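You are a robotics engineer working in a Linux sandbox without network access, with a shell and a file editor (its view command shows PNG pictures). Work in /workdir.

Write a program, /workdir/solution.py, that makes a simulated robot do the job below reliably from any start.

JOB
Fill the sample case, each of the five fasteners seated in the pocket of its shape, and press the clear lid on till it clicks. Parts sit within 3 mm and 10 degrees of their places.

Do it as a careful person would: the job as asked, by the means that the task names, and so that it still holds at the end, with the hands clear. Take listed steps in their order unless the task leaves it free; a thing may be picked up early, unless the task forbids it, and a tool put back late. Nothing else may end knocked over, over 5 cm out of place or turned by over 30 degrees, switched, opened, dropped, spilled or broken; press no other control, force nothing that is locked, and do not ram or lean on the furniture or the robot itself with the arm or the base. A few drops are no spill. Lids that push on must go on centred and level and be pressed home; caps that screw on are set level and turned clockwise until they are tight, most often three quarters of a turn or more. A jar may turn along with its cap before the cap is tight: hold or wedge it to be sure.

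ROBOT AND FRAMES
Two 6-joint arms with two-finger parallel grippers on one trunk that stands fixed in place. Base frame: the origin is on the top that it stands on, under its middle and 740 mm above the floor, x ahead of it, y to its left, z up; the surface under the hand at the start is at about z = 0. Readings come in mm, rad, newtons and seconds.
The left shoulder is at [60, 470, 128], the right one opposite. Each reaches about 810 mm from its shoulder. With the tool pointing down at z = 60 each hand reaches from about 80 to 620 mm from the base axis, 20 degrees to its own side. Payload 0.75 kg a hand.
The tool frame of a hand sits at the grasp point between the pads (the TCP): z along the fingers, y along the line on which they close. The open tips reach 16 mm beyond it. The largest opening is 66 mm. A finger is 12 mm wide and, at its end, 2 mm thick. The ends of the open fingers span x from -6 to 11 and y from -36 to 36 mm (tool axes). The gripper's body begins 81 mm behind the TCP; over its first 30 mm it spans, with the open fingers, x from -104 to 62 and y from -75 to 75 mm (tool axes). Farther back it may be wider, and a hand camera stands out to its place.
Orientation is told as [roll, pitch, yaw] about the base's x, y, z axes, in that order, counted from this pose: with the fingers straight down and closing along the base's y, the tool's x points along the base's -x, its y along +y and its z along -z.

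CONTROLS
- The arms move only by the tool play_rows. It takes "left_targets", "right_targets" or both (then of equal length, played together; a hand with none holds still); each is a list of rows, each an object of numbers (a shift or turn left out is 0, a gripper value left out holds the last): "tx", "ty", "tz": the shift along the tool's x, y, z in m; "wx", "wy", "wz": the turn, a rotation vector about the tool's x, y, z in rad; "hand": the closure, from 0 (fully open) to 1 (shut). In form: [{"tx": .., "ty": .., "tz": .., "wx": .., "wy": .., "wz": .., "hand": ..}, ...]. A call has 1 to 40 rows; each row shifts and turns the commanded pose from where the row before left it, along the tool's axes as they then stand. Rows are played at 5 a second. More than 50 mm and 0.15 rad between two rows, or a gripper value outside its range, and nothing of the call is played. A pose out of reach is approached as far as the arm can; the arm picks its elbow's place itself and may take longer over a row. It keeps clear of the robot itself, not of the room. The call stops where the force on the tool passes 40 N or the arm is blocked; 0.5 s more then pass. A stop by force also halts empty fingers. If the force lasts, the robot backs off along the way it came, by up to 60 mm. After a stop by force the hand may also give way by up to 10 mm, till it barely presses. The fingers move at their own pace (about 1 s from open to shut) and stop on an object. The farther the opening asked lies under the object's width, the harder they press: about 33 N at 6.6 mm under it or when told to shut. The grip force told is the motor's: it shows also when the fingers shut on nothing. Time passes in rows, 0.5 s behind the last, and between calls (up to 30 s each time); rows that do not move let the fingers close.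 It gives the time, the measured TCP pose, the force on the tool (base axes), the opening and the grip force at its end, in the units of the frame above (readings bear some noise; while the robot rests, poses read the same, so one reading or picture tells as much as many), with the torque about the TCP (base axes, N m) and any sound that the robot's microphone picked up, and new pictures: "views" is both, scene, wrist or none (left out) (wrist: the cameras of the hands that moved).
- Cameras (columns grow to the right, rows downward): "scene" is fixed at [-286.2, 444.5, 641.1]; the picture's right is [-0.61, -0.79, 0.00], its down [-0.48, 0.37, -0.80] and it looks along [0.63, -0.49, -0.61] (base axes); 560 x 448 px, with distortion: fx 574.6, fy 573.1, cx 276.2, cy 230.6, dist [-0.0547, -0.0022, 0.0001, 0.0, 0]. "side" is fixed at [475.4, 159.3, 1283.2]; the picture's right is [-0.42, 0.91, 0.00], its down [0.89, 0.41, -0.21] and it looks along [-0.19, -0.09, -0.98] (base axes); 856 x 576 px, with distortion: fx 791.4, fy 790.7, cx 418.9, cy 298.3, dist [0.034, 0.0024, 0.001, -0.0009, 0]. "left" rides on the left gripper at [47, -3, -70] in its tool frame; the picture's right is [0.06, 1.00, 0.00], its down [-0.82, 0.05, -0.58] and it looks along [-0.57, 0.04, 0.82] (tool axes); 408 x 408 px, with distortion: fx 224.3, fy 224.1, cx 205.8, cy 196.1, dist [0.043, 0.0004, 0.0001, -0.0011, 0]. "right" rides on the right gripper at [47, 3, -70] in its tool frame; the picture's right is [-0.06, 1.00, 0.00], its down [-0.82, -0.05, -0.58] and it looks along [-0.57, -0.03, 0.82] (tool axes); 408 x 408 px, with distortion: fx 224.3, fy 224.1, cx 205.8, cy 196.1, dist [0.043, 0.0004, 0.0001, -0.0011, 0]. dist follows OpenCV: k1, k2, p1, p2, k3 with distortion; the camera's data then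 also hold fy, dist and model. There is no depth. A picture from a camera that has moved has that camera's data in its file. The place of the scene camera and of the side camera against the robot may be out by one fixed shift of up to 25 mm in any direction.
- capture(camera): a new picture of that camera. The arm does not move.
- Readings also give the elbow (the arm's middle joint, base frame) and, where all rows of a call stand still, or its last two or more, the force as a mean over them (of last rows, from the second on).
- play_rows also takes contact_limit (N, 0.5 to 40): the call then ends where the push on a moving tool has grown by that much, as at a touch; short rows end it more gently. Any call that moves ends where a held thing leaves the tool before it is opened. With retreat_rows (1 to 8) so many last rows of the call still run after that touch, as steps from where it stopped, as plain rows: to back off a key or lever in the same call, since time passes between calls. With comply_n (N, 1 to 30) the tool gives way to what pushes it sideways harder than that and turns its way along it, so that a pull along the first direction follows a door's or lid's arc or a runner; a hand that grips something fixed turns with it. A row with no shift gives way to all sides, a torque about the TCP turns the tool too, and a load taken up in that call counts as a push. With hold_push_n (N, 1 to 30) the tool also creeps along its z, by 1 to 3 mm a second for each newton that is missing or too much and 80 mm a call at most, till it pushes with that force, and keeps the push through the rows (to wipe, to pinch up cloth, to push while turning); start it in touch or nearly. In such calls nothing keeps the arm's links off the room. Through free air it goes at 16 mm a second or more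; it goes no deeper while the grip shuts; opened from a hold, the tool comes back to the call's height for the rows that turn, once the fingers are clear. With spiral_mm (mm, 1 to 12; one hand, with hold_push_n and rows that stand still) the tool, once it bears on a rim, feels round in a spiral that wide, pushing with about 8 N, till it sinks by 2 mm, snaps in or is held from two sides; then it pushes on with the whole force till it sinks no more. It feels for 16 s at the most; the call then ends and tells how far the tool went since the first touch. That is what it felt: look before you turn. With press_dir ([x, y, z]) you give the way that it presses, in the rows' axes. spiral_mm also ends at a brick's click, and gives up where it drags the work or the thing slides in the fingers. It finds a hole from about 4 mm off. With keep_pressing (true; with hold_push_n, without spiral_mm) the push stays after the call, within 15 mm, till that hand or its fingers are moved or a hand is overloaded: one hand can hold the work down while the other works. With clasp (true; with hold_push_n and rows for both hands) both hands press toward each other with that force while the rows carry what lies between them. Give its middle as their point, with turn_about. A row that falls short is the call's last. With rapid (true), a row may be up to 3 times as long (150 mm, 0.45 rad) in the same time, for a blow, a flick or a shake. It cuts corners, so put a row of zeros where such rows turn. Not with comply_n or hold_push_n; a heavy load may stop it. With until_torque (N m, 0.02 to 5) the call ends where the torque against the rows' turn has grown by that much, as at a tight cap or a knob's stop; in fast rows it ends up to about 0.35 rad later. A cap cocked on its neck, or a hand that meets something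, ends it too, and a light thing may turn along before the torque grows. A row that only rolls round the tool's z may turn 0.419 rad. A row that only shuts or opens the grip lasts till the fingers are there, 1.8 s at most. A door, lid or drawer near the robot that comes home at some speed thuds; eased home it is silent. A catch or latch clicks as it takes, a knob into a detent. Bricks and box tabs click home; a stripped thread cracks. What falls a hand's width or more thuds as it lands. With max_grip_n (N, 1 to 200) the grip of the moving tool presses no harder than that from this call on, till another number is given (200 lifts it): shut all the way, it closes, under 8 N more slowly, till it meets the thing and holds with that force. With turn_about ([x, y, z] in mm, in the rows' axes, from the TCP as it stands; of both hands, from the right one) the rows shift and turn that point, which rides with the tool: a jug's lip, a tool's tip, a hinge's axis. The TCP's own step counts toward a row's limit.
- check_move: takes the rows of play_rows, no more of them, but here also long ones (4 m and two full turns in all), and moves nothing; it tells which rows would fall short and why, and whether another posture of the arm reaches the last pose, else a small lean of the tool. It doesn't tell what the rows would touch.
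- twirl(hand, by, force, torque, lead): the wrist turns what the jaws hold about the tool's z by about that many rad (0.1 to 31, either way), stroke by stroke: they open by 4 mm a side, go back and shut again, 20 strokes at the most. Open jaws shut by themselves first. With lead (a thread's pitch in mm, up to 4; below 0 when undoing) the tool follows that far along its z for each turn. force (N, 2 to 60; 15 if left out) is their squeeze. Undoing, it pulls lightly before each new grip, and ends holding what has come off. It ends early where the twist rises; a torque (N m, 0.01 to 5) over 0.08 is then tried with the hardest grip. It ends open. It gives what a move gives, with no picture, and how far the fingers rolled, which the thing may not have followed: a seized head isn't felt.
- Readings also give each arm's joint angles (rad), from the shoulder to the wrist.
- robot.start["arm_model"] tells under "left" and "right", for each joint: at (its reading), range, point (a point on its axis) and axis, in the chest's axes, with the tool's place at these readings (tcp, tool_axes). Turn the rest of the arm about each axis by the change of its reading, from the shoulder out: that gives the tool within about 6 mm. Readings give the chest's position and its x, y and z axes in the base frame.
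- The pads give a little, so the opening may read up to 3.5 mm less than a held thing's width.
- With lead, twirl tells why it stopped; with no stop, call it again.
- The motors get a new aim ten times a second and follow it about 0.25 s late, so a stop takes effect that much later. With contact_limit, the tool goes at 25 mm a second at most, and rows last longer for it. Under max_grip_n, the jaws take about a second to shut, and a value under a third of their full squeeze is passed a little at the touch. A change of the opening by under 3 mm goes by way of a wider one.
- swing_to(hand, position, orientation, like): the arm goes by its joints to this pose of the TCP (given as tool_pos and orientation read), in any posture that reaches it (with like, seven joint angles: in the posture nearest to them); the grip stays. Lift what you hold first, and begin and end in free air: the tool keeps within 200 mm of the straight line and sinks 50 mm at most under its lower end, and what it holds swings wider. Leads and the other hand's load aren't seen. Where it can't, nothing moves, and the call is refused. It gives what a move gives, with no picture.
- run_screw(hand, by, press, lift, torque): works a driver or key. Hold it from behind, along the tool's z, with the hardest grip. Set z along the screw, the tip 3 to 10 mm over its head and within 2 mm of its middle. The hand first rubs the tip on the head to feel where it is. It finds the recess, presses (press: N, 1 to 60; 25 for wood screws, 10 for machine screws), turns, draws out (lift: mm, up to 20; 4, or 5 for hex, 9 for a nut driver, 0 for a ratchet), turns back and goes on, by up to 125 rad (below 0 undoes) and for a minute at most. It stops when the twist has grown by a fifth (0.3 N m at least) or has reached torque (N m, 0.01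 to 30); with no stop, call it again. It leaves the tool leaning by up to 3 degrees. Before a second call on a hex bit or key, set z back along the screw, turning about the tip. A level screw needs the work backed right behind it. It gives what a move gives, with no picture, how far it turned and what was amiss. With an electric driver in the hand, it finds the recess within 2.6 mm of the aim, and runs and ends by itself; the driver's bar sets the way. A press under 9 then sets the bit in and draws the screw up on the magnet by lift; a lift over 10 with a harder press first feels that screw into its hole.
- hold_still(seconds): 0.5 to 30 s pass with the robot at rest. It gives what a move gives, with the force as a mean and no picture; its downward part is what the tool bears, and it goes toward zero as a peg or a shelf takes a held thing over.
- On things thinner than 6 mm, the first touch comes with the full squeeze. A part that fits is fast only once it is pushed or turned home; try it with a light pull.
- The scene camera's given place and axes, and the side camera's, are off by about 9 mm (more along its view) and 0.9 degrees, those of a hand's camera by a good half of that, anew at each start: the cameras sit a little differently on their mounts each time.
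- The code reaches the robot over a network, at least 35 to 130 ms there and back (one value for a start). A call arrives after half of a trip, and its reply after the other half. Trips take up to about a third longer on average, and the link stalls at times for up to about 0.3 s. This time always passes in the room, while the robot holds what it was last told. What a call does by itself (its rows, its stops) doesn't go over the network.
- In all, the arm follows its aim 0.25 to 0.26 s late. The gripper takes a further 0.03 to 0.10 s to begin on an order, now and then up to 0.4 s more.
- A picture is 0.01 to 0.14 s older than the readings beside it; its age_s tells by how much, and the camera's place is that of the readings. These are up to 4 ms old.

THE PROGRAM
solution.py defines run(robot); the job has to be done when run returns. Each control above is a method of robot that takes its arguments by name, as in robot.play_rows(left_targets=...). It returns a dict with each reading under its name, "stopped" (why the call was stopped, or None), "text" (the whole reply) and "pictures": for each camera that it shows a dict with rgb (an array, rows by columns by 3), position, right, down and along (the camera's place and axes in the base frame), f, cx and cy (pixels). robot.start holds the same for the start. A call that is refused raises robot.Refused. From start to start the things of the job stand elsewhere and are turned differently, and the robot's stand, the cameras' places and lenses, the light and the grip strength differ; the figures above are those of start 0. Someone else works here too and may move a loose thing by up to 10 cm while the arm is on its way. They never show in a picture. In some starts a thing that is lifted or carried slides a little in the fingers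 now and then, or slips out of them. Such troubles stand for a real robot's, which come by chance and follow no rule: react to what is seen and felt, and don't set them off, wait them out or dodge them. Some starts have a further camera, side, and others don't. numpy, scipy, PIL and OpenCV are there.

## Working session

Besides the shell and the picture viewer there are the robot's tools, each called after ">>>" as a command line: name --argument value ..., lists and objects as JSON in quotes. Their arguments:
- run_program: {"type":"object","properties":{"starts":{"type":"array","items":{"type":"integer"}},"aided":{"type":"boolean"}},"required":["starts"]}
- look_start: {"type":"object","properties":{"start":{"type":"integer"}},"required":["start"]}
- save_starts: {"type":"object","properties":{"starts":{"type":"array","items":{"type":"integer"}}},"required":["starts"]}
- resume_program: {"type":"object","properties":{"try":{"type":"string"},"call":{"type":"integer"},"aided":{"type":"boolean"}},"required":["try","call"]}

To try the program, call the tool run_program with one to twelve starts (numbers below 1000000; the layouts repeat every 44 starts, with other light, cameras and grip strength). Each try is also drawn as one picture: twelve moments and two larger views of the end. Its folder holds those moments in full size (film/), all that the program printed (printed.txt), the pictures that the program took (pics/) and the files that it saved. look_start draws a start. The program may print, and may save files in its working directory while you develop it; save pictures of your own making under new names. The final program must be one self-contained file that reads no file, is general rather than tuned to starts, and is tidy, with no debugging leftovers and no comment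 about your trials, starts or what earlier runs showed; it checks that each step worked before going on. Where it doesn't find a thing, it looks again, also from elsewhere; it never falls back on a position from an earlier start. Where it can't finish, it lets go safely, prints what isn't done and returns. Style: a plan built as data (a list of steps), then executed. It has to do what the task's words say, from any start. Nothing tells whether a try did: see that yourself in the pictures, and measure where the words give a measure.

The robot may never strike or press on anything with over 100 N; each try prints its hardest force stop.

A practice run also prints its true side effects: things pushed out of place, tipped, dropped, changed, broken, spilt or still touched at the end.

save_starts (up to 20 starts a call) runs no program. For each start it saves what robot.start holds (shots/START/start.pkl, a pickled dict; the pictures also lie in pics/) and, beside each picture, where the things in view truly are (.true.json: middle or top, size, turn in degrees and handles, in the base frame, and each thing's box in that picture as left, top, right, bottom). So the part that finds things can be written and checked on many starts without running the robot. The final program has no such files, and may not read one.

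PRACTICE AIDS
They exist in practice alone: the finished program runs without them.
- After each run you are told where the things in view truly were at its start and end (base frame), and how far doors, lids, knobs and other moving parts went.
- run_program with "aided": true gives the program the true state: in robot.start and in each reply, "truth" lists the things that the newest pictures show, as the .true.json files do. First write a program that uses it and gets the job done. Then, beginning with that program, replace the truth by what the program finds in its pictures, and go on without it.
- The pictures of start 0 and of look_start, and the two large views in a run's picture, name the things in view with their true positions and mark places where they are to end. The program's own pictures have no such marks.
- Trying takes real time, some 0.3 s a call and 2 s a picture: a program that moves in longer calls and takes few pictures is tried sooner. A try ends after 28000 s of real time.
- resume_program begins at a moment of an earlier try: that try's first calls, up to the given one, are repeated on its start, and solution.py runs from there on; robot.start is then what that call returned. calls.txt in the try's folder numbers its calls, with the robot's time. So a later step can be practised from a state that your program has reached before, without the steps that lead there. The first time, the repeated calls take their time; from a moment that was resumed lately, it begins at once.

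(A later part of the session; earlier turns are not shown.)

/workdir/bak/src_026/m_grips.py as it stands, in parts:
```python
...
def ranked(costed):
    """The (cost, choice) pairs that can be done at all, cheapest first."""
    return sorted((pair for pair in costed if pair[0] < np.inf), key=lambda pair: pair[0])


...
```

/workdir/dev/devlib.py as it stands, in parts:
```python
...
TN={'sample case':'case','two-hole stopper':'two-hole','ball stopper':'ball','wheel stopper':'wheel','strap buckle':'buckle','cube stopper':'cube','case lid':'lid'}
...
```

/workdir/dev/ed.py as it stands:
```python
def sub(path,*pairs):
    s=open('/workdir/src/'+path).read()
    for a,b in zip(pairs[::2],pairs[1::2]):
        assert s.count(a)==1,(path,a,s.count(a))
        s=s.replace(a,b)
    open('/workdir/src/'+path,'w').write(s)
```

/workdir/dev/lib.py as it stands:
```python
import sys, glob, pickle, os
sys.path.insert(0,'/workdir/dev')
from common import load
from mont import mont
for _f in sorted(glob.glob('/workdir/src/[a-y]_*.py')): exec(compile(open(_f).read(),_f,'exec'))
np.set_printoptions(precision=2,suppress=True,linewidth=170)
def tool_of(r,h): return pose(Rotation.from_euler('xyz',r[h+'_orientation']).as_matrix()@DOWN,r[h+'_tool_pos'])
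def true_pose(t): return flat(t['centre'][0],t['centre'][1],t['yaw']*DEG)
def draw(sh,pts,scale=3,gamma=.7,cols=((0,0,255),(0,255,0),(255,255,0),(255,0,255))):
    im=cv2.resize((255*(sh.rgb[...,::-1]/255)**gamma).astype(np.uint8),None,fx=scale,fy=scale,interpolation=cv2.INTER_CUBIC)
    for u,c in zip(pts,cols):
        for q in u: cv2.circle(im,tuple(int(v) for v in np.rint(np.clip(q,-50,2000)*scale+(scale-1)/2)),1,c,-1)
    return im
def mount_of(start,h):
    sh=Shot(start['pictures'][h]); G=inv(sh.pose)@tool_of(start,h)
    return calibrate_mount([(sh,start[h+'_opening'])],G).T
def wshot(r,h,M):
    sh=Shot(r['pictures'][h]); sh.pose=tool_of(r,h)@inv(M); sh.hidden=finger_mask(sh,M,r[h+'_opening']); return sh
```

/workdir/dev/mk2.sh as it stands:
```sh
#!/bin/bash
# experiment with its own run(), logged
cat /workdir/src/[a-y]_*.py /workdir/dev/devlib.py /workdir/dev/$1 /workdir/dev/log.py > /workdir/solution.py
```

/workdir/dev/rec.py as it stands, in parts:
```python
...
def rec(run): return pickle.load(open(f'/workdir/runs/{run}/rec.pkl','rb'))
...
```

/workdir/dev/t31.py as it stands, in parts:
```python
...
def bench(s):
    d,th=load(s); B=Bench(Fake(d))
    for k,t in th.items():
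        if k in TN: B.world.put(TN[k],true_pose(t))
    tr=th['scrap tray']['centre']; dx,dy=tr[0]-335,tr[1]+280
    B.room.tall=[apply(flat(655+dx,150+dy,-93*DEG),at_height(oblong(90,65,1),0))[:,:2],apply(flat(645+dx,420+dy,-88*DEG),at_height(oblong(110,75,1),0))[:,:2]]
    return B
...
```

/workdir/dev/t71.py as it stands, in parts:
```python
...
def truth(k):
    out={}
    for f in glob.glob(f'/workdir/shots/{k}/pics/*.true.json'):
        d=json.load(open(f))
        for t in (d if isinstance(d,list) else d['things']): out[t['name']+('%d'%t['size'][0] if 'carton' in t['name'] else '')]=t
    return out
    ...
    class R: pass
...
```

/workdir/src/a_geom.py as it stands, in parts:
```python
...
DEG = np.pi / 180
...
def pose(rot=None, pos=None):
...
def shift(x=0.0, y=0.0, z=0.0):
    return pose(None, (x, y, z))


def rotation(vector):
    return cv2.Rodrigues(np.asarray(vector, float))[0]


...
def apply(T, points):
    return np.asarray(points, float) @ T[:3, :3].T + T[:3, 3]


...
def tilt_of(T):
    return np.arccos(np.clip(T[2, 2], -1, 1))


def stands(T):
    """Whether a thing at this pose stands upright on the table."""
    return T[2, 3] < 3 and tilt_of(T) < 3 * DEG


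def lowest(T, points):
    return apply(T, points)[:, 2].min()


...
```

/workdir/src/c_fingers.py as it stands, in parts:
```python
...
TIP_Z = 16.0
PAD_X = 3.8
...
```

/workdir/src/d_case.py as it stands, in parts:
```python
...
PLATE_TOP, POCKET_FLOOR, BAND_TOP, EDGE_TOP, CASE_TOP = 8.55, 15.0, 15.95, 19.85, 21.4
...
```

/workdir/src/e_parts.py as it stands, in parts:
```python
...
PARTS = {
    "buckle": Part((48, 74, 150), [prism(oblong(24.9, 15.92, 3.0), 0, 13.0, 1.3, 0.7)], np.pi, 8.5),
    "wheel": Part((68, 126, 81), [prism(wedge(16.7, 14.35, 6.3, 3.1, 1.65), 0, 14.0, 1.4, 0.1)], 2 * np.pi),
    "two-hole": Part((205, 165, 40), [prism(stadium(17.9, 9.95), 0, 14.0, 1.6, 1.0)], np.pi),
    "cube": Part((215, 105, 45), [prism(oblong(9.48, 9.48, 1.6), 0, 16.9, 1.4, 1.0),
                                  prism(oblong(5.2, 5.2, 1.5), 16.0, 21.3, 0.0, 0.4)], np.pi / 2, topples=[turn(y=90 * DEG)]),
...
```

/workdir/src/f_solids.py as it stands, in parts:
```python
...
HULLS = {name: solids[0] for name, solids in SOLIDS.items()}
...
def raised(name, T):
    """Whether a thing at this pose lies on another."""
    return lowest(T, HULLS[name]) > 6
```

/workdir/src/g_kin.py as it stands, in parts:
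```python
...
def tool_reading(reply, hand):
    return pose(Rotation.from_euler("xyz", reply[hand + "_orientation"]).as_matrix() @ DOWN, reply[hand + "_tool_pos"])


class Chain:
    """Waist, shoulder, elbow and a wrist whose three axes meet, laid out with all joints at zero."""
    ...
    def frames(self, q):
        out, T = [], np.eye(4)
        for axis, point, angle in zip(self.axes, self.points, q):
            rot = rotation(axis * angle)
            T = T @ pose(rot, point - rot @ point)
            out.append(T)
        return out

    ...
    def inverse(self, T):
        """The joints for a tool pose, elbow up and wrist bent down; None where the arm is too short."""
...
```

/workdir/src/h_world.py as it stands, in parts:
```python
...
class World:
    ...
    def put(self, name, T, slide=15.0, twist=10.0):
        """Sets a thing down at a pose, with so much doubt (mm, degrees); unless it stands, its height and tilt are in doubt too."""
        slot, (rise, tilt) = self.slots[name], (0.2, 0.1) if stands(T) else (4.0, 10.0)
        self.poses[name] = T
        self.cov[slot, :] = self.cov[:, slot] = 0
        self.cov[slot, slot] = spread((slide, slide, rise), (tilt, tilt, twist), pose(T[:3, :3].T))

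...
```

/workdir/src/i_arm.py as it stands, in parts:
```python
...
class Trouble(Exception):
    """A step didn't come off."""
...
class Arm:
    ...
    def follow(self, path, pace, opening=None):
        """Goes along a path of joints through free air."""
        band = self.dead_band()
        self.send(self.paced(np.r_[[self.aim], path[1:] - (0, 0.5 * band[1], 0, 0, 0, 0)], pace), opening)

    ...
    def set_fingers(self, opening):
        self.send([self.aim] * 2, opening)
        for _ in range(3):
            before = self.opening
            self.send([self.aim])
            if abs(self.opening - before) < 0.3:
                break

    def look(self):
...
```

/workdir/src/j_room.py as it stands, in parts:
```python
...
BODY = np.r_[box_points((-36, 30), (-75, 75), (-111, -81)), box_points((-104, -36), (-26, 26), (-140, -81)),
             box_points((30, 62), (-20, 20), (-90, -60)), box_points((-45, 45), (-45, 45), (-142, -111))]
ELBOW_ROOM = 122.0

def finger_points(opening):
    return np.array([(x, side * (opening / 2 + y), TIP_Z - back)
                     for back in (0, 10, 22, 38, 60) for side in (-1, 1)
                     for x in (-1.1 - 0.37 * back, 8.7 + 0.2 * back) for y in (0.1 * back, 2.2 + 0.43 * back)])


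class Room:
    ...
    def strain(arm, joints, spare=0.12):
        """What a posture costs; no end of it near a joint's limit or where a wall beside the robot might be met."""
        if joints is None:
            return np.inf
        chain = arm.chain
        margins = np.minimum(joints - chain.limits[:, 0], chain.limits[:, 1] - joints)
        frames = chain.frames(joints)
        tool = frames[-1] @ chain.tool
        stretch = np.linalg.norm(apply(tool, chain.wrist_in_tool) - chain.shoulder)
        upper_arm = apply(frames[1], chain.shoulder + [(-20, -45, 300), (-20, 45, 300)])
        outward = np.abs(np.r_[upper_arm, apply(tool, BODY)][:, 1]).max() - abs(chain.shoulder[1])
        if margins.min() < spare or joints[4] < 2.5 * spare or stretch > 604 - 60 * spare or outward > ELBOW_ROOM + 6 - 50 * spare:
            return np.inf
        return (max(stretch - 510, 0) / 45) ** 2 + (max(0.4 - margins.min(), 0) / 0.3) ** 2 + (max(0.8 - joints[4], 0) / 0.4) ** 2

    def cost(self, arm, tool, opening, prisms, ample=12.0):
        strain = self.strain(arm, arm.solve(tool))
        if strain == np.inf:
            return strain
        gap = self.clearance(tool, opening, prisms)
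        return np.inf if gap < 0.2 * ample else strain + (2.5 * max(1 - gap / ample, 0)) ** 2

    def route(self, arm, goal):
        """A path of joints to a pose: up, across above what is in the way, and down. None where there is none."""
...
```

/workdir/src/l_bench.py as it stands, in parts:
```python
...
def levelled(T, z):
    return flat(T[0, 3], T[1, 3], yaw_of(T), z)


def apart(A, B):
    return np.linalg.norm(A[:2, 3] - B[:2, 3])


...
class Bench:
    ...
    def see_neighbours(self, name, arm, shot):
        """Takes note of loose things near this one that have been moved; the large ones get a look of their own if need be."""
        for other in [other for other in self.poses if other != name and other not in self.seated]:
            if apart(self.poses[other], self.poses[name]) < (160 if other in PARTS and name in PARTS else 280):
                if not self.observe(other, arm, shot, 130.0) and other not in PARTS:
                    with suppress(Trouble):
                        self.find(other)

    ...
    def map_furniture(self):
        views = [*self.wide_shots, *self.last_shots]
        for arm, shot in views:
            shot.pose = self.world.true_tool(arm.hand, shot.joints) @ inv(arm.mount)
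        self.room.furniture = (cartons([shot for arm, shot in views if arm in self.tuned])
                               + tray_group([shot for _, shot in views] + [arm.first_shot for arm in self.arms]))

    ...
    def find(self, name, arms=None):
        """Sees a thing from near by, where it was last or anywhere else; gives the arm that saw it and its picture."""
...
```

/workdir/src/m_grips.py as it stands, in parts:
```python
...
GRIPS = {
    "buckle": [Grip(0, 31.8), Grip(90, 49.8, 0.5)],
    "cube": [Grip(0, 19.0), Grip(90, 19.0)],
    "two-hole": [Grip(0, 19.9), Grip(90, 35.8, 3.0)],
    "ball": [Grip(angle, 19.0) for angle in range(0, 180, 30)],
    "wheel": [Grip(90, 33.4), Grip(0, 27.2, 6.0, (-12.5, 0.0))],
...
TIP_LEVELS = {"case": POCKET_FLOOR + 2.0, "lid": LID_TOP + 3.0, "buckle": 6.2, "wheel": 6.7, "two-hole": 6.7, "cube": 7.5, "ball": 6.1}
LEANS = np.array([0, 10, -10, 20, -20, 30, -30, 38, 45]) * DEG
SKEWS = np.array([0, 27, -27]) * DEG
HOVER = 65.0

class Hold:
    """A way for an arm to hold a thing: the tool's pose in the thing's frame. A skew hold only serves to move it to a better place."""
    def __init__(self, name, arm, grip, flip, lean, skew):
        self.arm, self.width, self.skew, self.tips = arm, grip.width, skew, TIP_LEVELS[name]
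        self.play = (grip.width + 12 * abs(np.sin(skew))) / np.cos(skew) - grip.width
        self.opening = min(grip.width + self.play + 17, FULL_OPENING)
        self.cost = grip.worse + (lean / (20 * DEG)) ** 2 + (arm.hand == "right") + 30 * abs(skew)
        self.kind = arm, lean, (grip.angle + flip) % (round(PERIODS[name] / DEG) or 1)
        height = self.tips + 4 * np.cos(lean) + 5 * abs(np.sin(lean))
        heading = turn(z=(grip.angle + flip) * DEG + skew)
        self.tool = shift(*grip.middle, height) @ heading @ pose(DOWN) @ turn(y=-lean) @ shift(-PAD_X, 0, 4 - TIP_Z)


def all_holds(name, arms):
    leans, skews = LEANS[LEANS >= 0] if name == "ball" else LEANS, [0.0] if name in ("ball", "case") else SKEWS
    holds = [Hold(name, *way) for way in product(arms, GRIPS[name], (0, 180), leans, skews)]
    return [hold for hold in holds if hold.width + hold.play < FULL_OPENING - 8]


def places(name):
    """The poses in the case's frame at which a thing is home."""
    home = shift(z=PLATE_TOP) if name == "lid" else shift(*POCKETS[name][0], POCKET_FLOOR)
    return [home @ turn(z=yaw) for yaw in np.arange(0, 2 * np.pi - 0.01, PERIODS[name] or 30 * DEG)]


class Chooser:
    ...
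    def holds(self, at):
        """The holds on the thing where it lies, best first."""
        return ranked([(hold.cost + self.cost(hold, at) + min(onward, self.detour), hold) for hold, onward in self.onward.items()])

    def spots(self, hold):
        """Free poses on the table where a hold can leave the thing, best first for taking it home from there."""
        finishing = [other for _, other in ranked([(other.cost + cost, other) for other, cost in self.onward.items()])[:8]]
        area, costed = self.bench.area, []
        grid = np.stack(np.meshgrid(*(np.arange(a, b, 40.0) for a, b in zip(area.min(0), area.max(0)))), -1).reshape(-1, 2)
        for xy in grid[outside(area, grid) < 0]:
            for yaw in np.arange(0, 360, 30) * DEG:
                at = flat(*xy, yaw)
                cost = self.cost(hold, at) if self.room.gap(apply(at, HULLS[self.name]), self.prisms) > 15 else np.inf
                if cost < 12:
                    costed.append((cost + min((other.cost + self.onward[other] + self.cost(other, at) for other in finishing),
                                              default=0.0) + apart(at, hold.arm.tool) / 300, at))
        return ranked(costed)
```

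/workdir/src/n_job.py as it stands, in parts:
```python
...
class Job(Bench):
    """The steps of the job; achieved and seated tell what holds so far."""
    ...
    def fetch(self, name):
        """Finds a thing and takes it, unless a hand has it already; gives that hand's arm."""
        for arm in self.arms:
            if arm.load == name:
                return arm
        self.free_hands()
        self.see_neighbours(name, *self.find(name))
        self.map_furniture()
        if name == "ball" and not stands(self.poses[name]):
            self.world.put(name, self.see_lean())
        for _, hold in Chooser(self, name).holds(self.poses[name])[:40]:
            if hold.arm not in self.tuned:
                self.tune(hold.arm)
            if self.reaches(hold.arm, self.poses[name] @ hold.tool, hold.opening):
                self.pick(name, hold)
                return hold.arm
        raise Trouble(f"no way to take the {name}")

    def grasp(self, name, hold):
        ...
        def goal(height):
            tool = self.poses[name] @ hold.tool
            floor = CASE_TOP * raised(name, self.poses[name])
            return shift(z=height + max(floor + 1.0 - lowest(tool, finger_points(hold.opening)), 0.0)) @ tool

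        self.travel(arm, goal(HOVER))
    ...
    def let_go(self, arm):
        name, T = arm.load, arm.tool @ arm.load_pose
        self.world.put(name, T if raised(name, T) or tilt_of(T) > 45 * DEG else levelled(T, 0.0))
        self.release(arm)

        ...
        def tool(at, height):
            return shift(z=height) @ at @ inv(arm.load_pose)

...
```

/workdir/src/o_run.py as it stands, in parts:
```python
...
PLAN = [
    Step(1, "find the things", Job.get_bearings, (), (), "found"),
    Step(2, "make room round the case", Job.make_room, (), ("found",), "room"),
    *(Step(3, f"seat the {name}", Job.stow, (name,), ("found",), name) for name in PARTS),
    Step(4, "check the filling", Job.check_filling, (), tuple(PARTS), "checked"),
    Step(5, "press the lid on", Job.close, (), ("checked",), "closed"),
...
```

View /workdir/view/a.png

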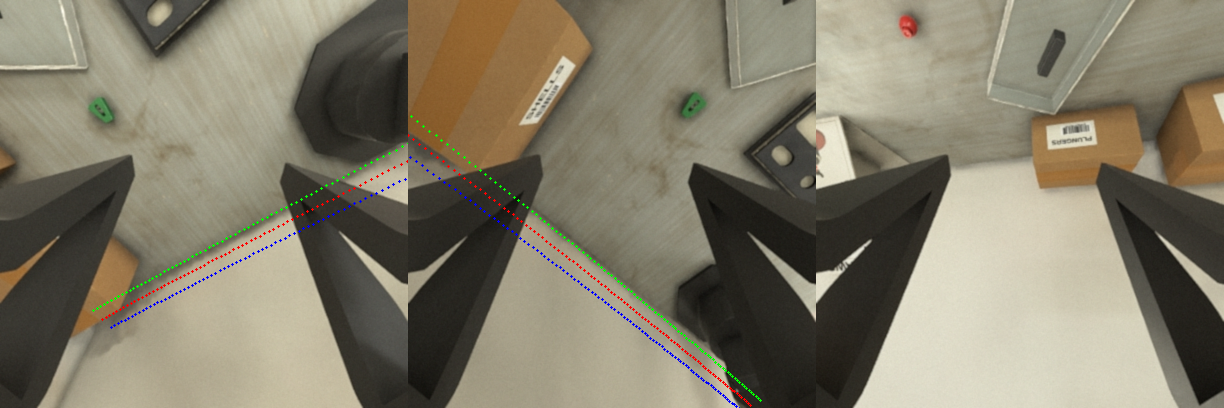

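View /workdir/start0/pics/000_side.png

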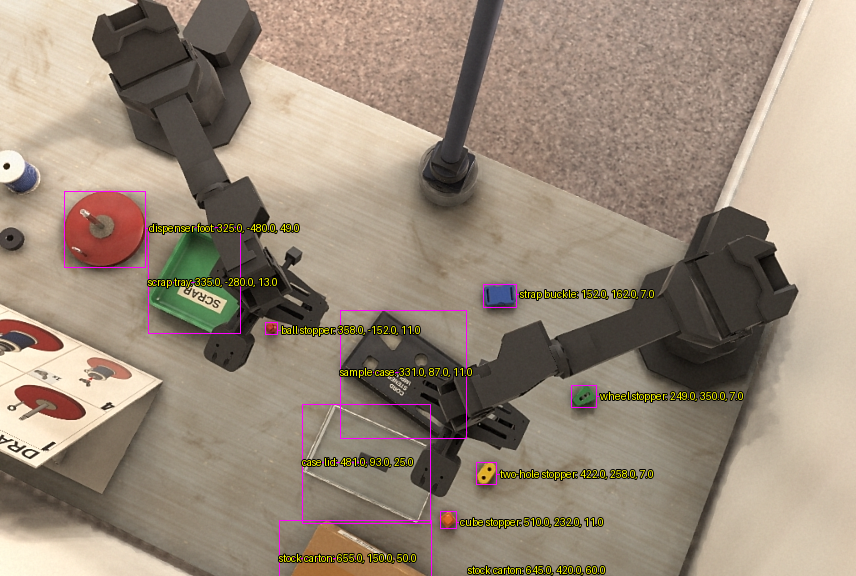

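```bash
cd /workdir/dev; cat > t82.py <<'E'
from rec import *
import re
np.set_printoptions(precision=2,suppress=True,linewidth=160)
rows=[]
for d in sorted(glob.glob('/workdir/runs/0[34]*')):
    run=os.path.basename(d)
    if not os.path.exists(d+'/rec.pkl') or run<'034': continue
    try: R=rec(run)
    except Exception as e: continue
    tray=[t['centre'][:2] for nn,kk,rr in [(0,0,R['start'])]+R['log'] if isinstance(rr,dict) for t in rr.get('truth') or [] if t['name']=='scrap tray'][:1]
    if not tray or tray[0][1]!=-280: continue
    ch=Chain(R['start'],'left'); best=(0,); bb=0
    for i,(n,kw,r) in enumerate(R['log']):
        if isinstance(r,dict) and 'left_tool_pos' in r and 'leant' not in r['text']:
            q=ch.inverse(tool_reading(r,'left'))
            if q is None: continue
            ua=apply(ch.frames(q)[1],ch.shoulder+[(-20,-45,300),(-20,45,300)])
            best=max(best,(round(ua[:,1].max()),round(q[0],2),round(q[1],2),i)); bb=max(bb,apply(tool_reading(r,'left'),BODY)[:,1].max())
    rows.append((best,round(bb),run))
for r in sorted(rows)[::-1][:14]: print(r)
print(sorted([r[1] for r in rows])[::-1][:10],len(rows))
E
timeout 550 python3 t82.py 2>&1 | head -40 | cut -c1-220; cat t71.py
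```

```text
((593, np.float64(0.97), np.float64(-0.34), 30), 494, '035_start34')
((590, np.float64(0.94), np.float64(-0.33), 465), 591, '037_start41')
((590, np.float64(0.84), np.float64(-0.35), 21), 544, '034_start17')
((589, np.float64(1.09), np.float64(-0.31), 212), 487, '036_start34')
((588, np.float64(1.7), np.float64(-0.32), 24), 550, '035_start42')
((588, np.float64(0.7), np.float64(-0.38), 179), 504, '038_start41')
((587, np.float64(1.35), np.float64(-0.31), 40), 549, '036_start32')
((584, np.float64(0.98), np.float64(-0.3), 17), 501, '038_start0')
((583, np.float64(1.33), np.float64(-0.29), 336), 499, '042_start105')
((583, np.float64(0.97), np.float64(-0.29), 11), 495, '034_start26')
((582, np.float64(1.62), np.float64(-0.31), 32), 500, '042_start109')
((582, np.float64(1.19), np.float64(-0.28), 49), 512, '039_start21')
((581, np.float64(0.5), np.float64(-0.45), 2), 563, '037_start37')
((581, np.float64(0.5), np.float64(-0.45), 2), 510, '035_start37')
[591, 585, 571, 563, 558, 550, 549, 549, 549, 544] 39
"""How often a shifted thing leaves a fastener without a hold."""
from rec import *
import json,sys
def truth(k):
    out={}
    for f in glob.glob(f'/workdir/shots/{k}/pics/*.true.json'):
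        d=json.load(open(f))
        for t in (d if isinstance(d,list) else d['things']): out[t['name']+('%d'%t['size'][0] if 'carton' in t['name'] else '')]=t
    return out
def box(t,m=0): return apply(true_pose(t),at_height(oblong(t['size'][0]/2+m,t['size'][1]/2+m,.1+m/2),0.))[:,:2]
def job(k):
    class R: pass
    R.start=pickle.load(open(f'/workdir/shots/{k}/start.pkl','rb')); J=Job(R); tr=truth(k)
    for n,t in tr.items():
        if n in TN: J.poses[TN[n]]=true_pose(t)
    cart=[box(t,25) for n,t in tr.items() if 'carton' in n]; J.room.furniture=[(footprint(np.concatenate(cart)),125.)] if cart else []
    J.room.furniture+=[(o+tr['scrap tray']['centre'][:2],h) for o,h in TRAY_GROUP]
    J.area=footprint(np.concatenate([apply(T, HULLS[name]) for name, T in J.poses.items()]))
    return J,tr
def can(J,name,without=()):
    at=J.poses[name]; prisms=J.room.prisms([name,*without])
    return any(J.room.cost(h.arm,at@h.tool,h.opening,prisms)<np.inf and J.room.strain(h.arm,h.arm.solve(shift(z=HOVER+5)@at@h.tool))<np.inf for h in H[name])
if __name__=='__main__':
  rng=np.random.default_rng(int(sys.argv[1])); tot=Counter(); bad=Counter()
  for k in range(int(sys.argv[1]),44,2):
    J,tr=job(k); H={n:sorted(all_holds(n,J.arms),key=lambda h:h.cost) for n in THINGS}
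    if len(J.poses)<7: continue
    for name in THINGS:
        home=J.poses[name]; real=[(box(t),200) for n,t in tr.items() if TN.get(n)!=name]+J.room.fixed
        others=np.concatenate([at_height(box(t),0.) for n,t in tr.items() if TN.get(n)!=name])
        for _ in range(10):
            a=rng.uniform(0,7); at=shift(*(rng.uniform(50,100)*np.array([np.cos(a),np.sin(a)])))@home@turn(z=rng.uniform(-.2,.2))
            if J.room.gap(apply(at,HULLS[name])*(1,1,0),real)<10 or outside(footprint(apply(at,HULLS[name])),others).min()<10: continue
            tot[name]+=1; J.poses[name]=at
            for n in THINGS[1:]:
                if apart(J.poses[n],at)<260 and not can(J,n):
                    why=next((w for w in (tuple(PARTS),('lid',),('case',),THINGS) if can(J,n,w)),('fixed',)); why='parts' if len(why)==5 else 'all' if len(why)==7 else why[0]
                    bad[why]+=1; T=J.poses[n]
                    if why!='parts': print(k,'moved',name,'| no hold:',n,T[:2,3].round(),'yaw %.0f'%(yaw_of(T)/DEG),'r',[round(a.radius(T)) for a in J.arms],why,'furn %.0f'%min(outside(o,T[:2,3]) for o,_ in J.room.furniture),flush=True)
        J.poses[name]=home
  print(dict(tot),sum(tot.values()),dict(bad))
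```

```bash
cd /workdir; grep -n -E 'def (stands|tilt_of|twist_between|aligned|lowest|turn|flat|rotation|yaw_of|spread)' -A7 src/a_geom.py src/k_spot.py src/b_shot.py | grep -v '^--' | cut -d- -f3- | cut -c1-170 | head -90; grep -n -E '^(CASE_TOP|POCKET_FLOOR|PLATE_TOP|LID_TOP|TIP_Z|PAD_X)|CASE_TOP.*=' src/*.py | head; sed -n 1,70p src/k_spot.py; cat dev/e25.py
```

```text
src/a_geom.py:30:def rotation(vector):
    return cv2.Rodrigues(np.asarray(vector, float))[0]


src/a_geom.py:34:def turn(x=0.0, y=0.0, z=0.0):
    return pose(rotation((x, y, z)))


src/a_geom.py:38:def flat(x, y, yaw=0.0, z=0.0):
    return pose(rotation((0, 0, yaw)), (x, y, z))


def inv(T):
    return pose(T[:3, :3].T, -T[:3, :3].T @ T[:3, 3])


src/a_geom.py:68:def spread(shifts, turns, frame=None):
    """Covariance of a small motion, from standard deviations (mm, degrees) along the axes of a frame."""
    cov = np.diag(np.r_[np.broadcast_to(shifts, 3), np.broadcast_to(turns, 3) * DEG] ** 2)
    return cov if frame is None else adjoint(frame) @ cov @ adjoint(frame).T


src/a_geom.py:74:def yaw_of(T):
    return np.arctan2(T[1, 0] - T[0, 1], T[0, 0] + T[1, 1])


src/a_geom.py:78:def tilt_of(T):
    return np.arccos(np.clip(T[2, 2], -1, 1))


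src/a_geom.py:82:def stands(T):
    """Whether a thing at this pose stands upright on the table."""
    return T[2, 3] < 3 and tilt_of(T) < 3 * DEG


src/a_geom.py:87:def lowest(T, points):
    return apply(T, points)[:, 2].min()


src/a_geom.py:91:def twist_between(A, B):
    return np.linalg.norm(to_vector(inv(A) @ B)[3:])


def wrap(angle, period=2 * np.pi):
    return (angle + period / 2) % period - period / 2


src/k_spot.py:7:def aligned(T, like, period):
    """Of the poses that look the same, the one that is turned most nearly like another."""
    off = yaw_of(inv(T) @ like) if tilt_of(T) < 45 * DEG else 0.0
    return T @ turn(z=off - wrap(off, period) if period else off)


def hue_mask(image, colour, share=0.48):
    """The pixels that have about a colour's hue and at least a share of its saturation."""
src/c_fingers.py:3:TIP_Z = 16.0
src/c_fingers.py:4:PAD_X = 3.8
src/d_case.py:3:PLATE_TOP, POCKET_FLOOR, BAND_TOP, EDGE_TOP, CASE_TOP = 8.55, 15.0, 15.95, 19.85, 21.4
src/f_lid.py:4:LID_TOP, HANDLE_TOP, RIM = 35.2, 50.7, 2.5
# ---------------------------------------------------------------- spotting things in a whole picture

WAYS = disc(1.0, 32)
WORKPLACE = oblong(360.0, 430.0, 1.0) + (300.0, 170.0)


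def aligned(T, like, period):
    """Of the poses that look the same, the one that is turned most nearly like another."""
    off = yaw_of(inv(T) @ like) if tilt_of(T) < 45 * DEG else 0.0
    return T @ turn(z=off - wrap(off, period) if period else off)


def hue_mask(image, colour, share=0.48):
    """The pixels that have about a colour's hue and at least a share of its saturation."""
    smooth = cv2.GaussianBlur(image, (0, 0), 0.7)
    chroma = np.linalg.norm(smooth - smooth.mean(2, keepdims=True), axis=2)
    saturation = np.linalg.norm(colour - colour.mean()) / colour.mean()
    return (tint(smooth, colour) > np.cos(11 * DEG) * chroma) & (chroma > share * saturation * smooth.mean(2) + 0.03)


def blobs(mask, least):
    """The convex hulls of a mask's patches of at least so many pixels."""
    contours, _ = cv2.findContours(mask.astype(np.uint8), cv2.RETR_EXTERNAL, cv2.CHAIN_APPROX_SIMPLE)
    return [cv2.convexHull(c)[:, 0].astype(float) for c in contours if cv2.contourArea(c) >= least]


def extents(pixels):
    return (pixels @ WAYS.T).max(0)


def poses_filling(part, rest, shot, hull):
    """Slides and turns a resting part till it fills a blob; gives poses, with the outlines' misfit as a share of its size."""
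    wanted, middle, corners = extents(hull) + 0.5, hull.mean(0), apply(rest, part.corners)
    height = corners[:, 2].mean()
    place = shot.on_plane(middle, height)[0]
    for yaw in np.arange(0, 2 * np.pi if tilt_of(rest) else max(part.period, 0.1), 7.5 * DEG):
        T = flat(place[0], place[1], yaw)
        for _ in range(2):
            gap = wanted - extents(shot.project(apply(inv(shot.pose) @ T, corners)))
            slide = 2 * gap @ WAYS / len(WAYS)
            T = shift(*np.diff(shot.on_plane([middle, middle + slide], height), axis=0)[0]) @ T
        left = gap - WAYS @ slide
        yield np.hypot(left.std(), 0.5 * left.mean()) / (wanted.mean() + 3), T @ rest


def spot_part(part, shot, masks, shelves, rest):
    """Poses at which a resting part would fill a blob, on the table or on a shelf (outline, height), each with its misfit."""
    found = []
    for hull in [hull for mask in masks for hull in blobs(mask & ~shot.hidden, 12)]:
        place = shot.on_plane(hull.mean(0), part.corners[:, 2].mean())[0]
        radius = extents(hull).mean() * apply(inv(shot.pose), place)[2] / shot.focal[0]
        if 0.55 < 2 * radius / part.size.mean() < 2.0 and outside(WORKPLACE, place) < 0:
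            floors = [top for outline, top in shelves if outside(outline, shot.on_plane(hull.mean(0), top)[0]) < 10]
            for floor in [0.0, *floors]:
                poses = sorted(poses_filling(part, shift(z=floor) @ rest, shot, hull), key=lambda item: item[0])
                found += [item for item in poses if item[0] < min(2 * poses[0][0] + 0.02, 0.2)]
    return found


def distinct(found, period, gap=8.0, twist=20 * DEG):
    """The best few of some poses with misfits, leaving out those much like a better one."""
    out = []
    for misfit, T in sorted(found, key=lambda item: item[0]):
        if len(out) < 6 and all(np.linalg.norm((T - U)[:3, 3]) > gap or twist_between(aligned(T, U, period), U) > twist
                                for _, U in out):
            out.append((misfit, T))
    return out


def spot(name, shot, around, shelves, toppled):


_travel=Job.travel; _done=set(); _rng=np.random.default_rng(3)
def travel(self,arm,goal,*a):
    n=arm.load
    if n is None or n in _done: return _travel(self,arm,goal,*a)
    _done.add(n); path=self.room.route(arm,goal); k=int(len(path)*_rng.uniform(.45,.9))
    arm.follow(path[:k+1],42.); arm.follow(path[k:k+3],20.,min(arm.opening+8,66)); arm.set_fingers(0.)
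    arm.look(); print('DROPPED',n,[(t['centre'],t['tilt']) for k,t in arm.robot.truth.items() if TN.get(k)==n])
    raise Trouble('dropped')
Job.travel=travel
```

```bash
cd /workdir/dev; cp -r ../src ../bak/src_042; cat > ed1.py <<'E'
from ed import sub
sub('j_room.py', "ELBOW_ROOM = 122.0", "ELBOW_ROOM = 110.0",
 "[(-20, -45, 300), (-20, 45, 300)]", "[(-20, -60, 300), (-20, 60, 300)]")
sub('m_grips.py',
"""SKEWS = np.array([0, 27, -27]) * DEG
""", """# Leans against a thing that has toppled, and the hand's utmost leans when it stands such a thing up.
SIDELONG = np.array([-38, -46, *range(54, 120, 8), *range(-54, -120, -8)]) * DEG
UTMOST = np.array([-32, 42]) * DEG
SKEWS = np.array([0, 27, -27]) * DEG
""",
"""    leans, skews = LEANS[LEANS >= 0] if name == "ball" else LEANS, [0.0] if name in ("ball", "case") else SKEWS
    holds = [Hold(name, *way) for way in product(arms, GRIPS[name], (0, 180), leans, skews)]
""", """    stances = list(product(LEANS, [0.0] if name in ("ball", "case") else SKEWS))
    if name in PARTS and len(PARTS[name].rests) > 1:
        stances += product(SIDELONG, [0.0])
    holds = [Hold(name, *way, *stance) for way in product(arms, GRIPS[name], (0, 180)) for stance in stances]
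""",
"""        self.cost = grip.worse + (lean / (20 * DEG)) ** 2 + (arm.hand == "right") + 30 * abs(skew)
""", """        self.cost = grip.worse + (lean / (20 * DEG)) ** 2 + (arm.hand == "right") + 30 * abs(skew) + (name == "ball" and lean < 0)
""",
"""        return ranked([(hold.cost + self.cost(hold, at) + min(onward, self.detour), hold) for hold, onward in self.onward.items()])
""", """        return ranked([(hold.cost + self.cost(hold, at) + min(onward, self.detour) + (hold.too_low(at) / 3) ** 2, hold)
                       for hold, onward in self.onward.items()])
""",
"""        self.arm, self.width, self.skew, self.tips = arm, grip.width, skew, TIP_LEVELS[name]
""", """        self.name, self.arm, self.width, self.skew, self.tips = name, arm, grip.width, skew, TIP_LEVELS[name]
""",
"""shift(-PAD_X, 0, 4 - TIP_Z)

""", """shift(-PAD_X, 0, 4 - TIP_Z)

    def too_low(self, at):
        \"\"\"By how much the open fingers have to stay higher to clear what the thing lies on at this pose.\"\"\"
        return max(CASE_TOP * raised(self.name, at) + 1.0 - lowest(at @ self.tool, finger_points(self.opening)), 0.0)

    def rest(self):
        \"\"\"How the hand can leave the thing on the table: upright, or as nearly so as the hand can lean.\"\"\"
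        lean = np.arctan2(-self.tool[2, 0], -self.tool[2, 2])
        beyond = lean - np.clip(lean, *UTMOST)
        tilt = pose(rotation(beyond * (abs(beyond) > 10 * DEG) * self.tool[:3, 1]))
        return shift(z=-lowest(tilt, HULLS[self.name])) @ tilt

""",
"""        area, costed = self.bench.area, []
""", """        area, rest, costed = self.bench.area, hold.rest(), []
""",
"""                cost = self.cost(hold, at) if self.room""", """                cost = self.cost(hold, at @ rest) if self.room""",
"""apart(at, hold.arm.tool) / 300, at))""", """apart(at, hold.arm.tool) / 300, at @ rest))""")
sub('n_job.py',
"""            tool = self.poses[name] @ hold.tool
            floor = CASE_TOP * raised(name, self.poses[name])
            return shift(z=height + max(floor + 1.0 - lowest(tool, finger_points(hold.opening)), 0.0)) @ tool
""", """            return shift(z=height + hold.too_low(self.poses[name])) @ self.poses[name] @ hold.tool
""",
"""        self.see_neighbours(name, *self.find(name))
        self.map_furniture()
        if name == "ball" and not stands(self.poses[name]):
""", """        stood = name not in self.poses or stands(self.poses[name])
        self.see_neighbours(name, *self.find(name))
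        self.map_furniture()
        if name == "ball" and not (stood and stands(self.poses[name])):
""",
"""        self.world.put(name, T if raised(name, T) or tilt_of(T) > 45 * DEG else levelled(T, 0.0))
""", """        rights_itself = tilt_of(T) < (10 if name == "ball" else 45) * DEG and not raised(name, T)
        self.world.put(name, levelled(T, 0.0) if rights_itself else T)
""")
E
python3 ed1.py; cat > e27.py <<'E'


_travel=Job.travel; _done=set(); _rng=np.random.default_rng(3)
def travel(self,arm,goal,*a):
    n=arm.load
    if n not in ('ball','cube') or n in _done: return _travel(self,arm,goal,*a)
    _done.add(n); path=self.room.route(arm,goal); k=int(len(path)*_rng.uniform(.25,.6))
    arm.follow(path[:k+1],42.); arm.follow(path[k:k+3],20.,min(arm.opening+8,66)); arm.set_fingers(0.)
    arm.look(); print('DROPPED',n,[(t['centre'],t['tilt']) for k,t in arm.robot.truth.items() if TN.get(k)==n])
    raise Trouble('dropped')
Job.travel=travel
_let=Job.let_go
def let_go(self,arm):
    n=arm.load; T=arm.tool@arm.load_pose; _let(self,arm); arm.look()
    if n in ('ball','cube'): print('LET GO',n,T[:3,3],'%.0f'%(tilt_of(T)/DEG),[(t['centre'],t['tilt']) for k,t in arm.robot.truth.items() if TN.get(k)==n])
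Job.let_go=let_go
_lean=Job.see_lean
def see_lean(self):
    T=_lean(self); print('LEAN',T[:3,3],'%.0f'%(tilt_of(T)/DEG),[(t['centre'],t['tilt']) for k,t in self.arms[0].robot.truth.items() if TN.get(k)=='ball']); return T
Job.see_lean=see_lean
PLAN[:]=[s for s in PLAN if s.achieves in ('found','room','ball','cube','clear')]
E
cd ..; bash dev/mk2.sh e27.py; cd dev; (timeout 500 python3 t71.py 0 | tail -8 | cut -c1-200) & (timeout 500 python3 t71.py 1 | tail -8 | cut -c1-200); wait
```

```text
0 moved cube | no hold: cube [561. 273.] yaw 54 r [538, 897] fixed furn -6
0 moved cube | no hold: cube [598. 272.] yaw 67 r [573, 916] fixed furn -42
4 moved ball | no hold: ball [553.  78.] yaw -44 r [630, 737] fixed furn 11
12 moved cube | no hold: cube [541. 339.] yaw -124 r [499, 941] fixed furn 11
14 moved cube | no hold: cube [580. 261.] yaw -91 r [560, 897] fixed furn -24
18 moved wheel | no hold: wheel [522. 280.] yaw -64 r [499, 881] fixed furn -0
18 moved wheel | no hold: wheel [514. 296.] yaw -70 r [486, 890] fixed furn 9
{'case': 102, 'lid': 79, 'buckle': 171, 'wheel': 183, 'two-hole': 165, 'cube': 158, 'ball': 169} 1027 {'fixed': 9}
21 moved cube | no hold: cube [555. 291.] yaw 114 r [526, 907] fixed furn 0
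21 moved cube | no hold: cube [541. 364.] yaw 111 r [493, 963] fixed furn 11
21 moved cube | no hold: cube [555. 367.] yaw 105 r [505, 972] fixed furn -3
31 moved cube | no hold: cube [521. 275.] yaw 69 r [500, 876] fixed furn -13
31 moved cube | no hold: cube [501. 136.] yaw 80 r [554, 750] fixed furn 12
31 moved cube | no hold: cube [515. 278.] yaw 77 r [494, 875] fixed furn -7
41 moved two-hole | no hold: two-hole [623.  22.] yaw -51 r [719, 748] fixed furn 14
{'case': 114, 'lid': 121, 'buckle': 154, 'wheel': 180, 'two-hole': 158, 'cube': 175, 'ball': 169} 1071 {'fixed': 10, 'lid': 2}
```

>>> run_program --starts '[10,2,6]' --aided true

```text
start 10: the program ran to its end; ended at 728 s after 601 calls; force stops 0; side effects: none; picture: runs/043_start10/film.png
truly, at the start (base frame, mm): sample case middle [241.0, 163.0, 11.0], turned -39.0 degrees; two-hole stopper middle [362.0, -18.0, 7.0], turned 94.0 degrees; ball stopper middle [298.0, -64.0, 11.0], turned 118.0 degrees; wheel stopper middle [331.0, 351.0, 7.0], turned -66.0 degrees; strap buckle middle [242.0, -9.0, 7.0], turned 64.0 degrees; cube stopper middle [393.0, 229.0, 11.0], turned -115.0 degrees; case lid middle [485.0, 51.0, 25.0], turned -83.0 degrees; scrap tray middle [335.0, -280.0, 13.0], turned -90.0 degrees; stock carton middle [655.0, 150.0, 50.0], turned -93.0 degrees
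truly, at the end (base frame, mm): sample case middle [240.0, 163.0, 11.0], turned -39.0 degrees; two-hole stopper middle [362.0, -18.0, 7.0], turned 94.0 degrees; ball stopper middle [223.0, 144.0, 26.0], turned 13.0 degrees; wheel stopper middle [331.0, 351.0, 7.0], turned -66.0 degrees; strap buckle middle [245.0, -1.0, 7.0], turned 64.0 degrees; cube stopper middle [304.0, 145.0, 26.0], turned 51.0 degrees; case lid middle [485.0, 51.0, 25.0], turned -83.0 degrees; dispenser foot middle [325.0, -480.0, 49.0], turned -90.0 degrees; scrap tray middle [335.0, -280.0, 13.0], turned -90.0 degrees; leaflet middle [604.0, -480.0, 133.0], turned -90.0 degrees; spool middle [305.0, -650.0, 29.0], turned -90.0 degrees; stock carton middle [645.0, 420.0, 60.0], turned -88.0 degrees; empty spool middle [415.0, -720.0, 29.0], turned -90.0 degrees; stock carton middle [655.0, 150.0, 50.0], turned -93.0 degrees
DROPPED cube [([389.0, 230.0, 11.0], 0)]
seat the cube: dropped
LET GO cube [307.01 143.48 15.74] 1 [([304.0, 145.0, 26.0], 0)]
DROPPED ball [([294.0, -54.0, 9.0], 113)]
seat the ball: dropped
LEAN [294.12 -66.33 12.32] 111 [([294.0, -54.0, 9.0], 113)]
LET GO ball [213.56 39.36  2.61] 41 [([233.0, 34.0, 9.0], 113)]
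LEAN [225.08 38.54 12.14] 109 [([233.0, 34.0, 9.0], 113)]
LET GO ball [213.28 44.83  4.48] 37 [([190.0, 55.0, 9.0], 113)]
LEAN [201.30 53.35  2.87] 44 [([190.0, 55.0, 9.0], 113)]
LET GO ball [217.32 42.05  0.80] 1 [([232.0, 46.0, 9.0], 113)]
LET GO ball [213.73 38.78  1.83] 1 [([217.0, 46.0, 9.0], 113)]
seat the ball: no way to the case with the ball
LEAN [214.67 38.17 13.00] 115 [([217.0, 46.0, 9.0], 113)]
LET GO ball [211.28 42.75  4.15] 47 [([200.0, 47.0, 11.0], 42)]
LEAN [210.59 40.18 11.93] 108 [([200.0, 47.0, 11.0], 42)]
LET GO ball [217.16 39.84  1.94] 38 [([219.0, 43.0, 11.0], 0)]
LEAN [221.88 42.70 -0.06] 1 [([219.0, 43.0, 11.0], 0)]
LET GO ball [226.90 142.25 15.75] 1 [([223.0, 144.0, 26.0], 0)]
The case is filled and its lid has clicked home.

start 2: the program ran to its end; ended at 592 s after 419 calls; force stops 0; side effects: none; picture: runs/043_start2/film.png
truly, at the start (base frame, mm): sample case middle [365.0, 426.0, 11.0], turned -35.0 degrees; two-hole stopper middle [328.0, 185.0, 7.0], turned -67.0 degrees; ball stopper middle [342.0, 68.0, 11.0], turned 161.0 degrees; wheel stopper middle [193.0, 257.0, 7.0], turned -77.0 degrees; strap buckle middle [407.0, 172.0, 7.0], turned 71.0 degrees; cube stopper middle [227.0, 196.0, 11.0], turned -36.0 degrees; case lid middle [195.0, 32.0, 25.0], turned -107.0 degrees; scrap tray middle [335.0, -280.0, 13.0], turned -90.0 degrees; stock carton middle [655.0, 150.0, 50.0], turned -93.0 degrees
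truly, at the end (base frame, mm): sample case middle [364.0, 426.0, 11.0], turned -35.0 degrees; two-hole stopper middle [328.0, 185.0, 7.0], turned -67.0 degrees; ball stopper middle [348.0, 405.0, 26.0], turned -39.0 degrees; wheel stopper middle [193.0, 257.0, 7.0], turned -77.0 degrees; strap buckle middle [407.0, 172.0, 7.0], turned 71.0 degrees; cube stopper middle [230.0, 223.0, 12.0], turned 25.0 degrees; case lid middle [195.0, 32.0, 25.0], turned -107.0 degrees; dispenser foot middle [325.0, -480.0, 49.0], turned -90.0 degrees; scrap tray middle [335.0, -280.0, 13.0], turned -90.0 degrees; leaflet middle [604.0, -480.0, 133.0], turned -90.0 degrees; spool middle [305.0, -650.0, 29.0], turned -90.0 degrees; stock carton middle [645.0, 420.0, 60.0], turned -88.0 degrees; stock carton middle [655.0, 150.0, 50.0], turned -93.0 degrees
DROPPED cube [([230.0, 223.0, 12.0], 90)]
seat the cube: dropped
seat the cube: the cube isn't where it was
seat the cube: the cube isn't where it was
DROPPED ball [([421.0, 53.0, 9.0], 113)]
seat the ball: dropped
LEAN [417.96 57.11 13.75] 116 [([421.0, 53.0, 9.0], 113)]
seat the ball: stopped in row 5 (right hand): the held thing left the tool; the commanded pose is now the measured one
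LEAN [463.93 184.56 15.38] 132 [([469.0, 190.0, 9.0], 113)]
LET GO ball [437.84 242.76  7.55] 67 [([447.0, 262.0, 9.0], 113)]
LEAN [439.83 255.91 12.13] 105 [([447.0, 262.0, 9.0], 113)]
LET GO ball [437.33 241.19  4.28] 46 [([434.0, 254.0, 11.0], 42)]
LEAN [434.13 247.84 17.77] 159 [([434.0, 254.0, 11.0], 42)]
LET GO ball [439.36 242.54 10.10] 86 [([440.0, 252.0, 11.0], 42)]
LEAN [449.64 248.65  2.32] 34 [([440.0, 252.0, 11.0], 42)]
LET GO ball [353.46 401.19 15.70] 0 [([348.0, 405.0, 26.0], 1)]
seat the cube: the cube isn't where it was
seat the cube: the cube isn't where it was
seat the cube: the cube isn't where it was
seat the cube: the cube isn't where it was
seat the cube: the cube isn't where it was
Not done: seat the cube

start 6: the program ran to its end; ended at 602 s after 428 calls; force stops 0; side effects: none; picture: runs/043_start6/film.png
truly, at the start (base frame, mm): sample case middle [229.0, 63.0, 11.0], turned 14.0 degrees; two-hole stopper middle [527.0, 58.0, 7.0], turned 126.0 degrees; ball stopper middle [540.0, -1.0, 11.0], turned -81.0 degrees; wheel stopper middle [308.0, 208.0, 7.0], turned 133.0 degrees; strap buckle middle [200.0, -90.0, 7.0], turned 165.0 degrees; cube stopper middle [214.0, 204.0, 11.0], turned -108.0 degrees; case lid middle [426.0, 334.0, 25.0], turned 8.0 degrees; spool middle [305.0, -650.0, 29.0], turned -90.0 degrees; empty spool middle [415.0, -720.0, 29.0], turned -90.0 degrees; dispenser foot middle [325.0, -480.0, 49.0], turned -90.0 degrees; leaflet middle [604.0, -480.0, 133.0], turned -90.0 degrees; scrap tray middle [335.0, -280.0, 13.0], turned -90.0 degrees
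truly, at the end (base frame, mm): sample case middle [228.0, 63.0, 11.0], turned 14.0 degrees; two-hole stopper middle [527.0, 58.0, 7.0], turned 126.0 degrees; ball stopper middle [235.0, 39.0, 26.0], turned -129.0 degrees; wheel stopper middle [308.0, 208.0, 7.0], turned 133.0 degrees; strap buckle middle [200.0, -90.0, 7.0], turned 165.0 degrees; cube stopper middle [281.0, 104.0, 26.0], turned 15.0 degrees; case lid middle [426.0, 334.0, 25.0], turned 8.0 degrees; dispenser foot middle [325.0, -480.0, 49.0], turned -90.0 degrees; scrap tray middle [335.0, -280.0, 13.0], turned -90.0 degrees; leaflet middle [604.0, -480.0, 133.0], turned -90.0 degrees; spool middle [305.0, -650.0, 29.0], turned -90.0 degrees; stock carton middle [645.0, 420.0, 60.0], turned -88.0 degrees; empty spool middle [415.0, -720.0, 29.0], turned -90.0 degrees; stock carton middle [655.0, 150.0, 50.0], turned -93.0 degrees
DROPPED cube [([218.0, 199.0, 11.0], 0)]
seat the cube: dropped
seat the cube: the cube isn't where it was
LET GO cube [279.73 98.10 17.20] 1 [([281.0, 104.0, 26.0], 0)]
DROPPED ball [([517.0, -39.0, 9.0], 113)]
seat the ball: dropped
LEAN [512.19 -52.52 12.15] 115 [([517.0, -39.0, 9.0], 113)]
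seat the ball: the fingers missed the ball
LEAN [507.70 -52.65 13.75] 121 [([514.0, -41.0, 9.0], 113)]
seat the ball: stopped in row 6 (left hand): the held thing left the tool; the commanded pose is now the measured one
LET GO ball [238.36 -34.18  3.69] 1 [([238.0, -37.0, 9.0], 98)]
LEAN [236.87 -51.25 10.77] 101 [([238.0, -37.0, 9.0], 98)]
LET GO ball [356.05 120.09  3.02] 39 [([337.0, 111.0, 9.0], 113)]
LEAN [344.43 114.37 12.91] 109 [([337.0, 111.0, 9.0], 113)]
LET GO ball [355.25 120.65  5.44] 68 [([348.0, 118.0, 10.0], 64)]
LEAN [354.49 121.74  6.01] 65 [([348.0, 118.0, 10.0], 64)]
LET GO ball [233.32 37.28 14.77] 0 [([235.0, 39.0, 26.0], 1)]
The case is filled and its lid has clicked home.
```

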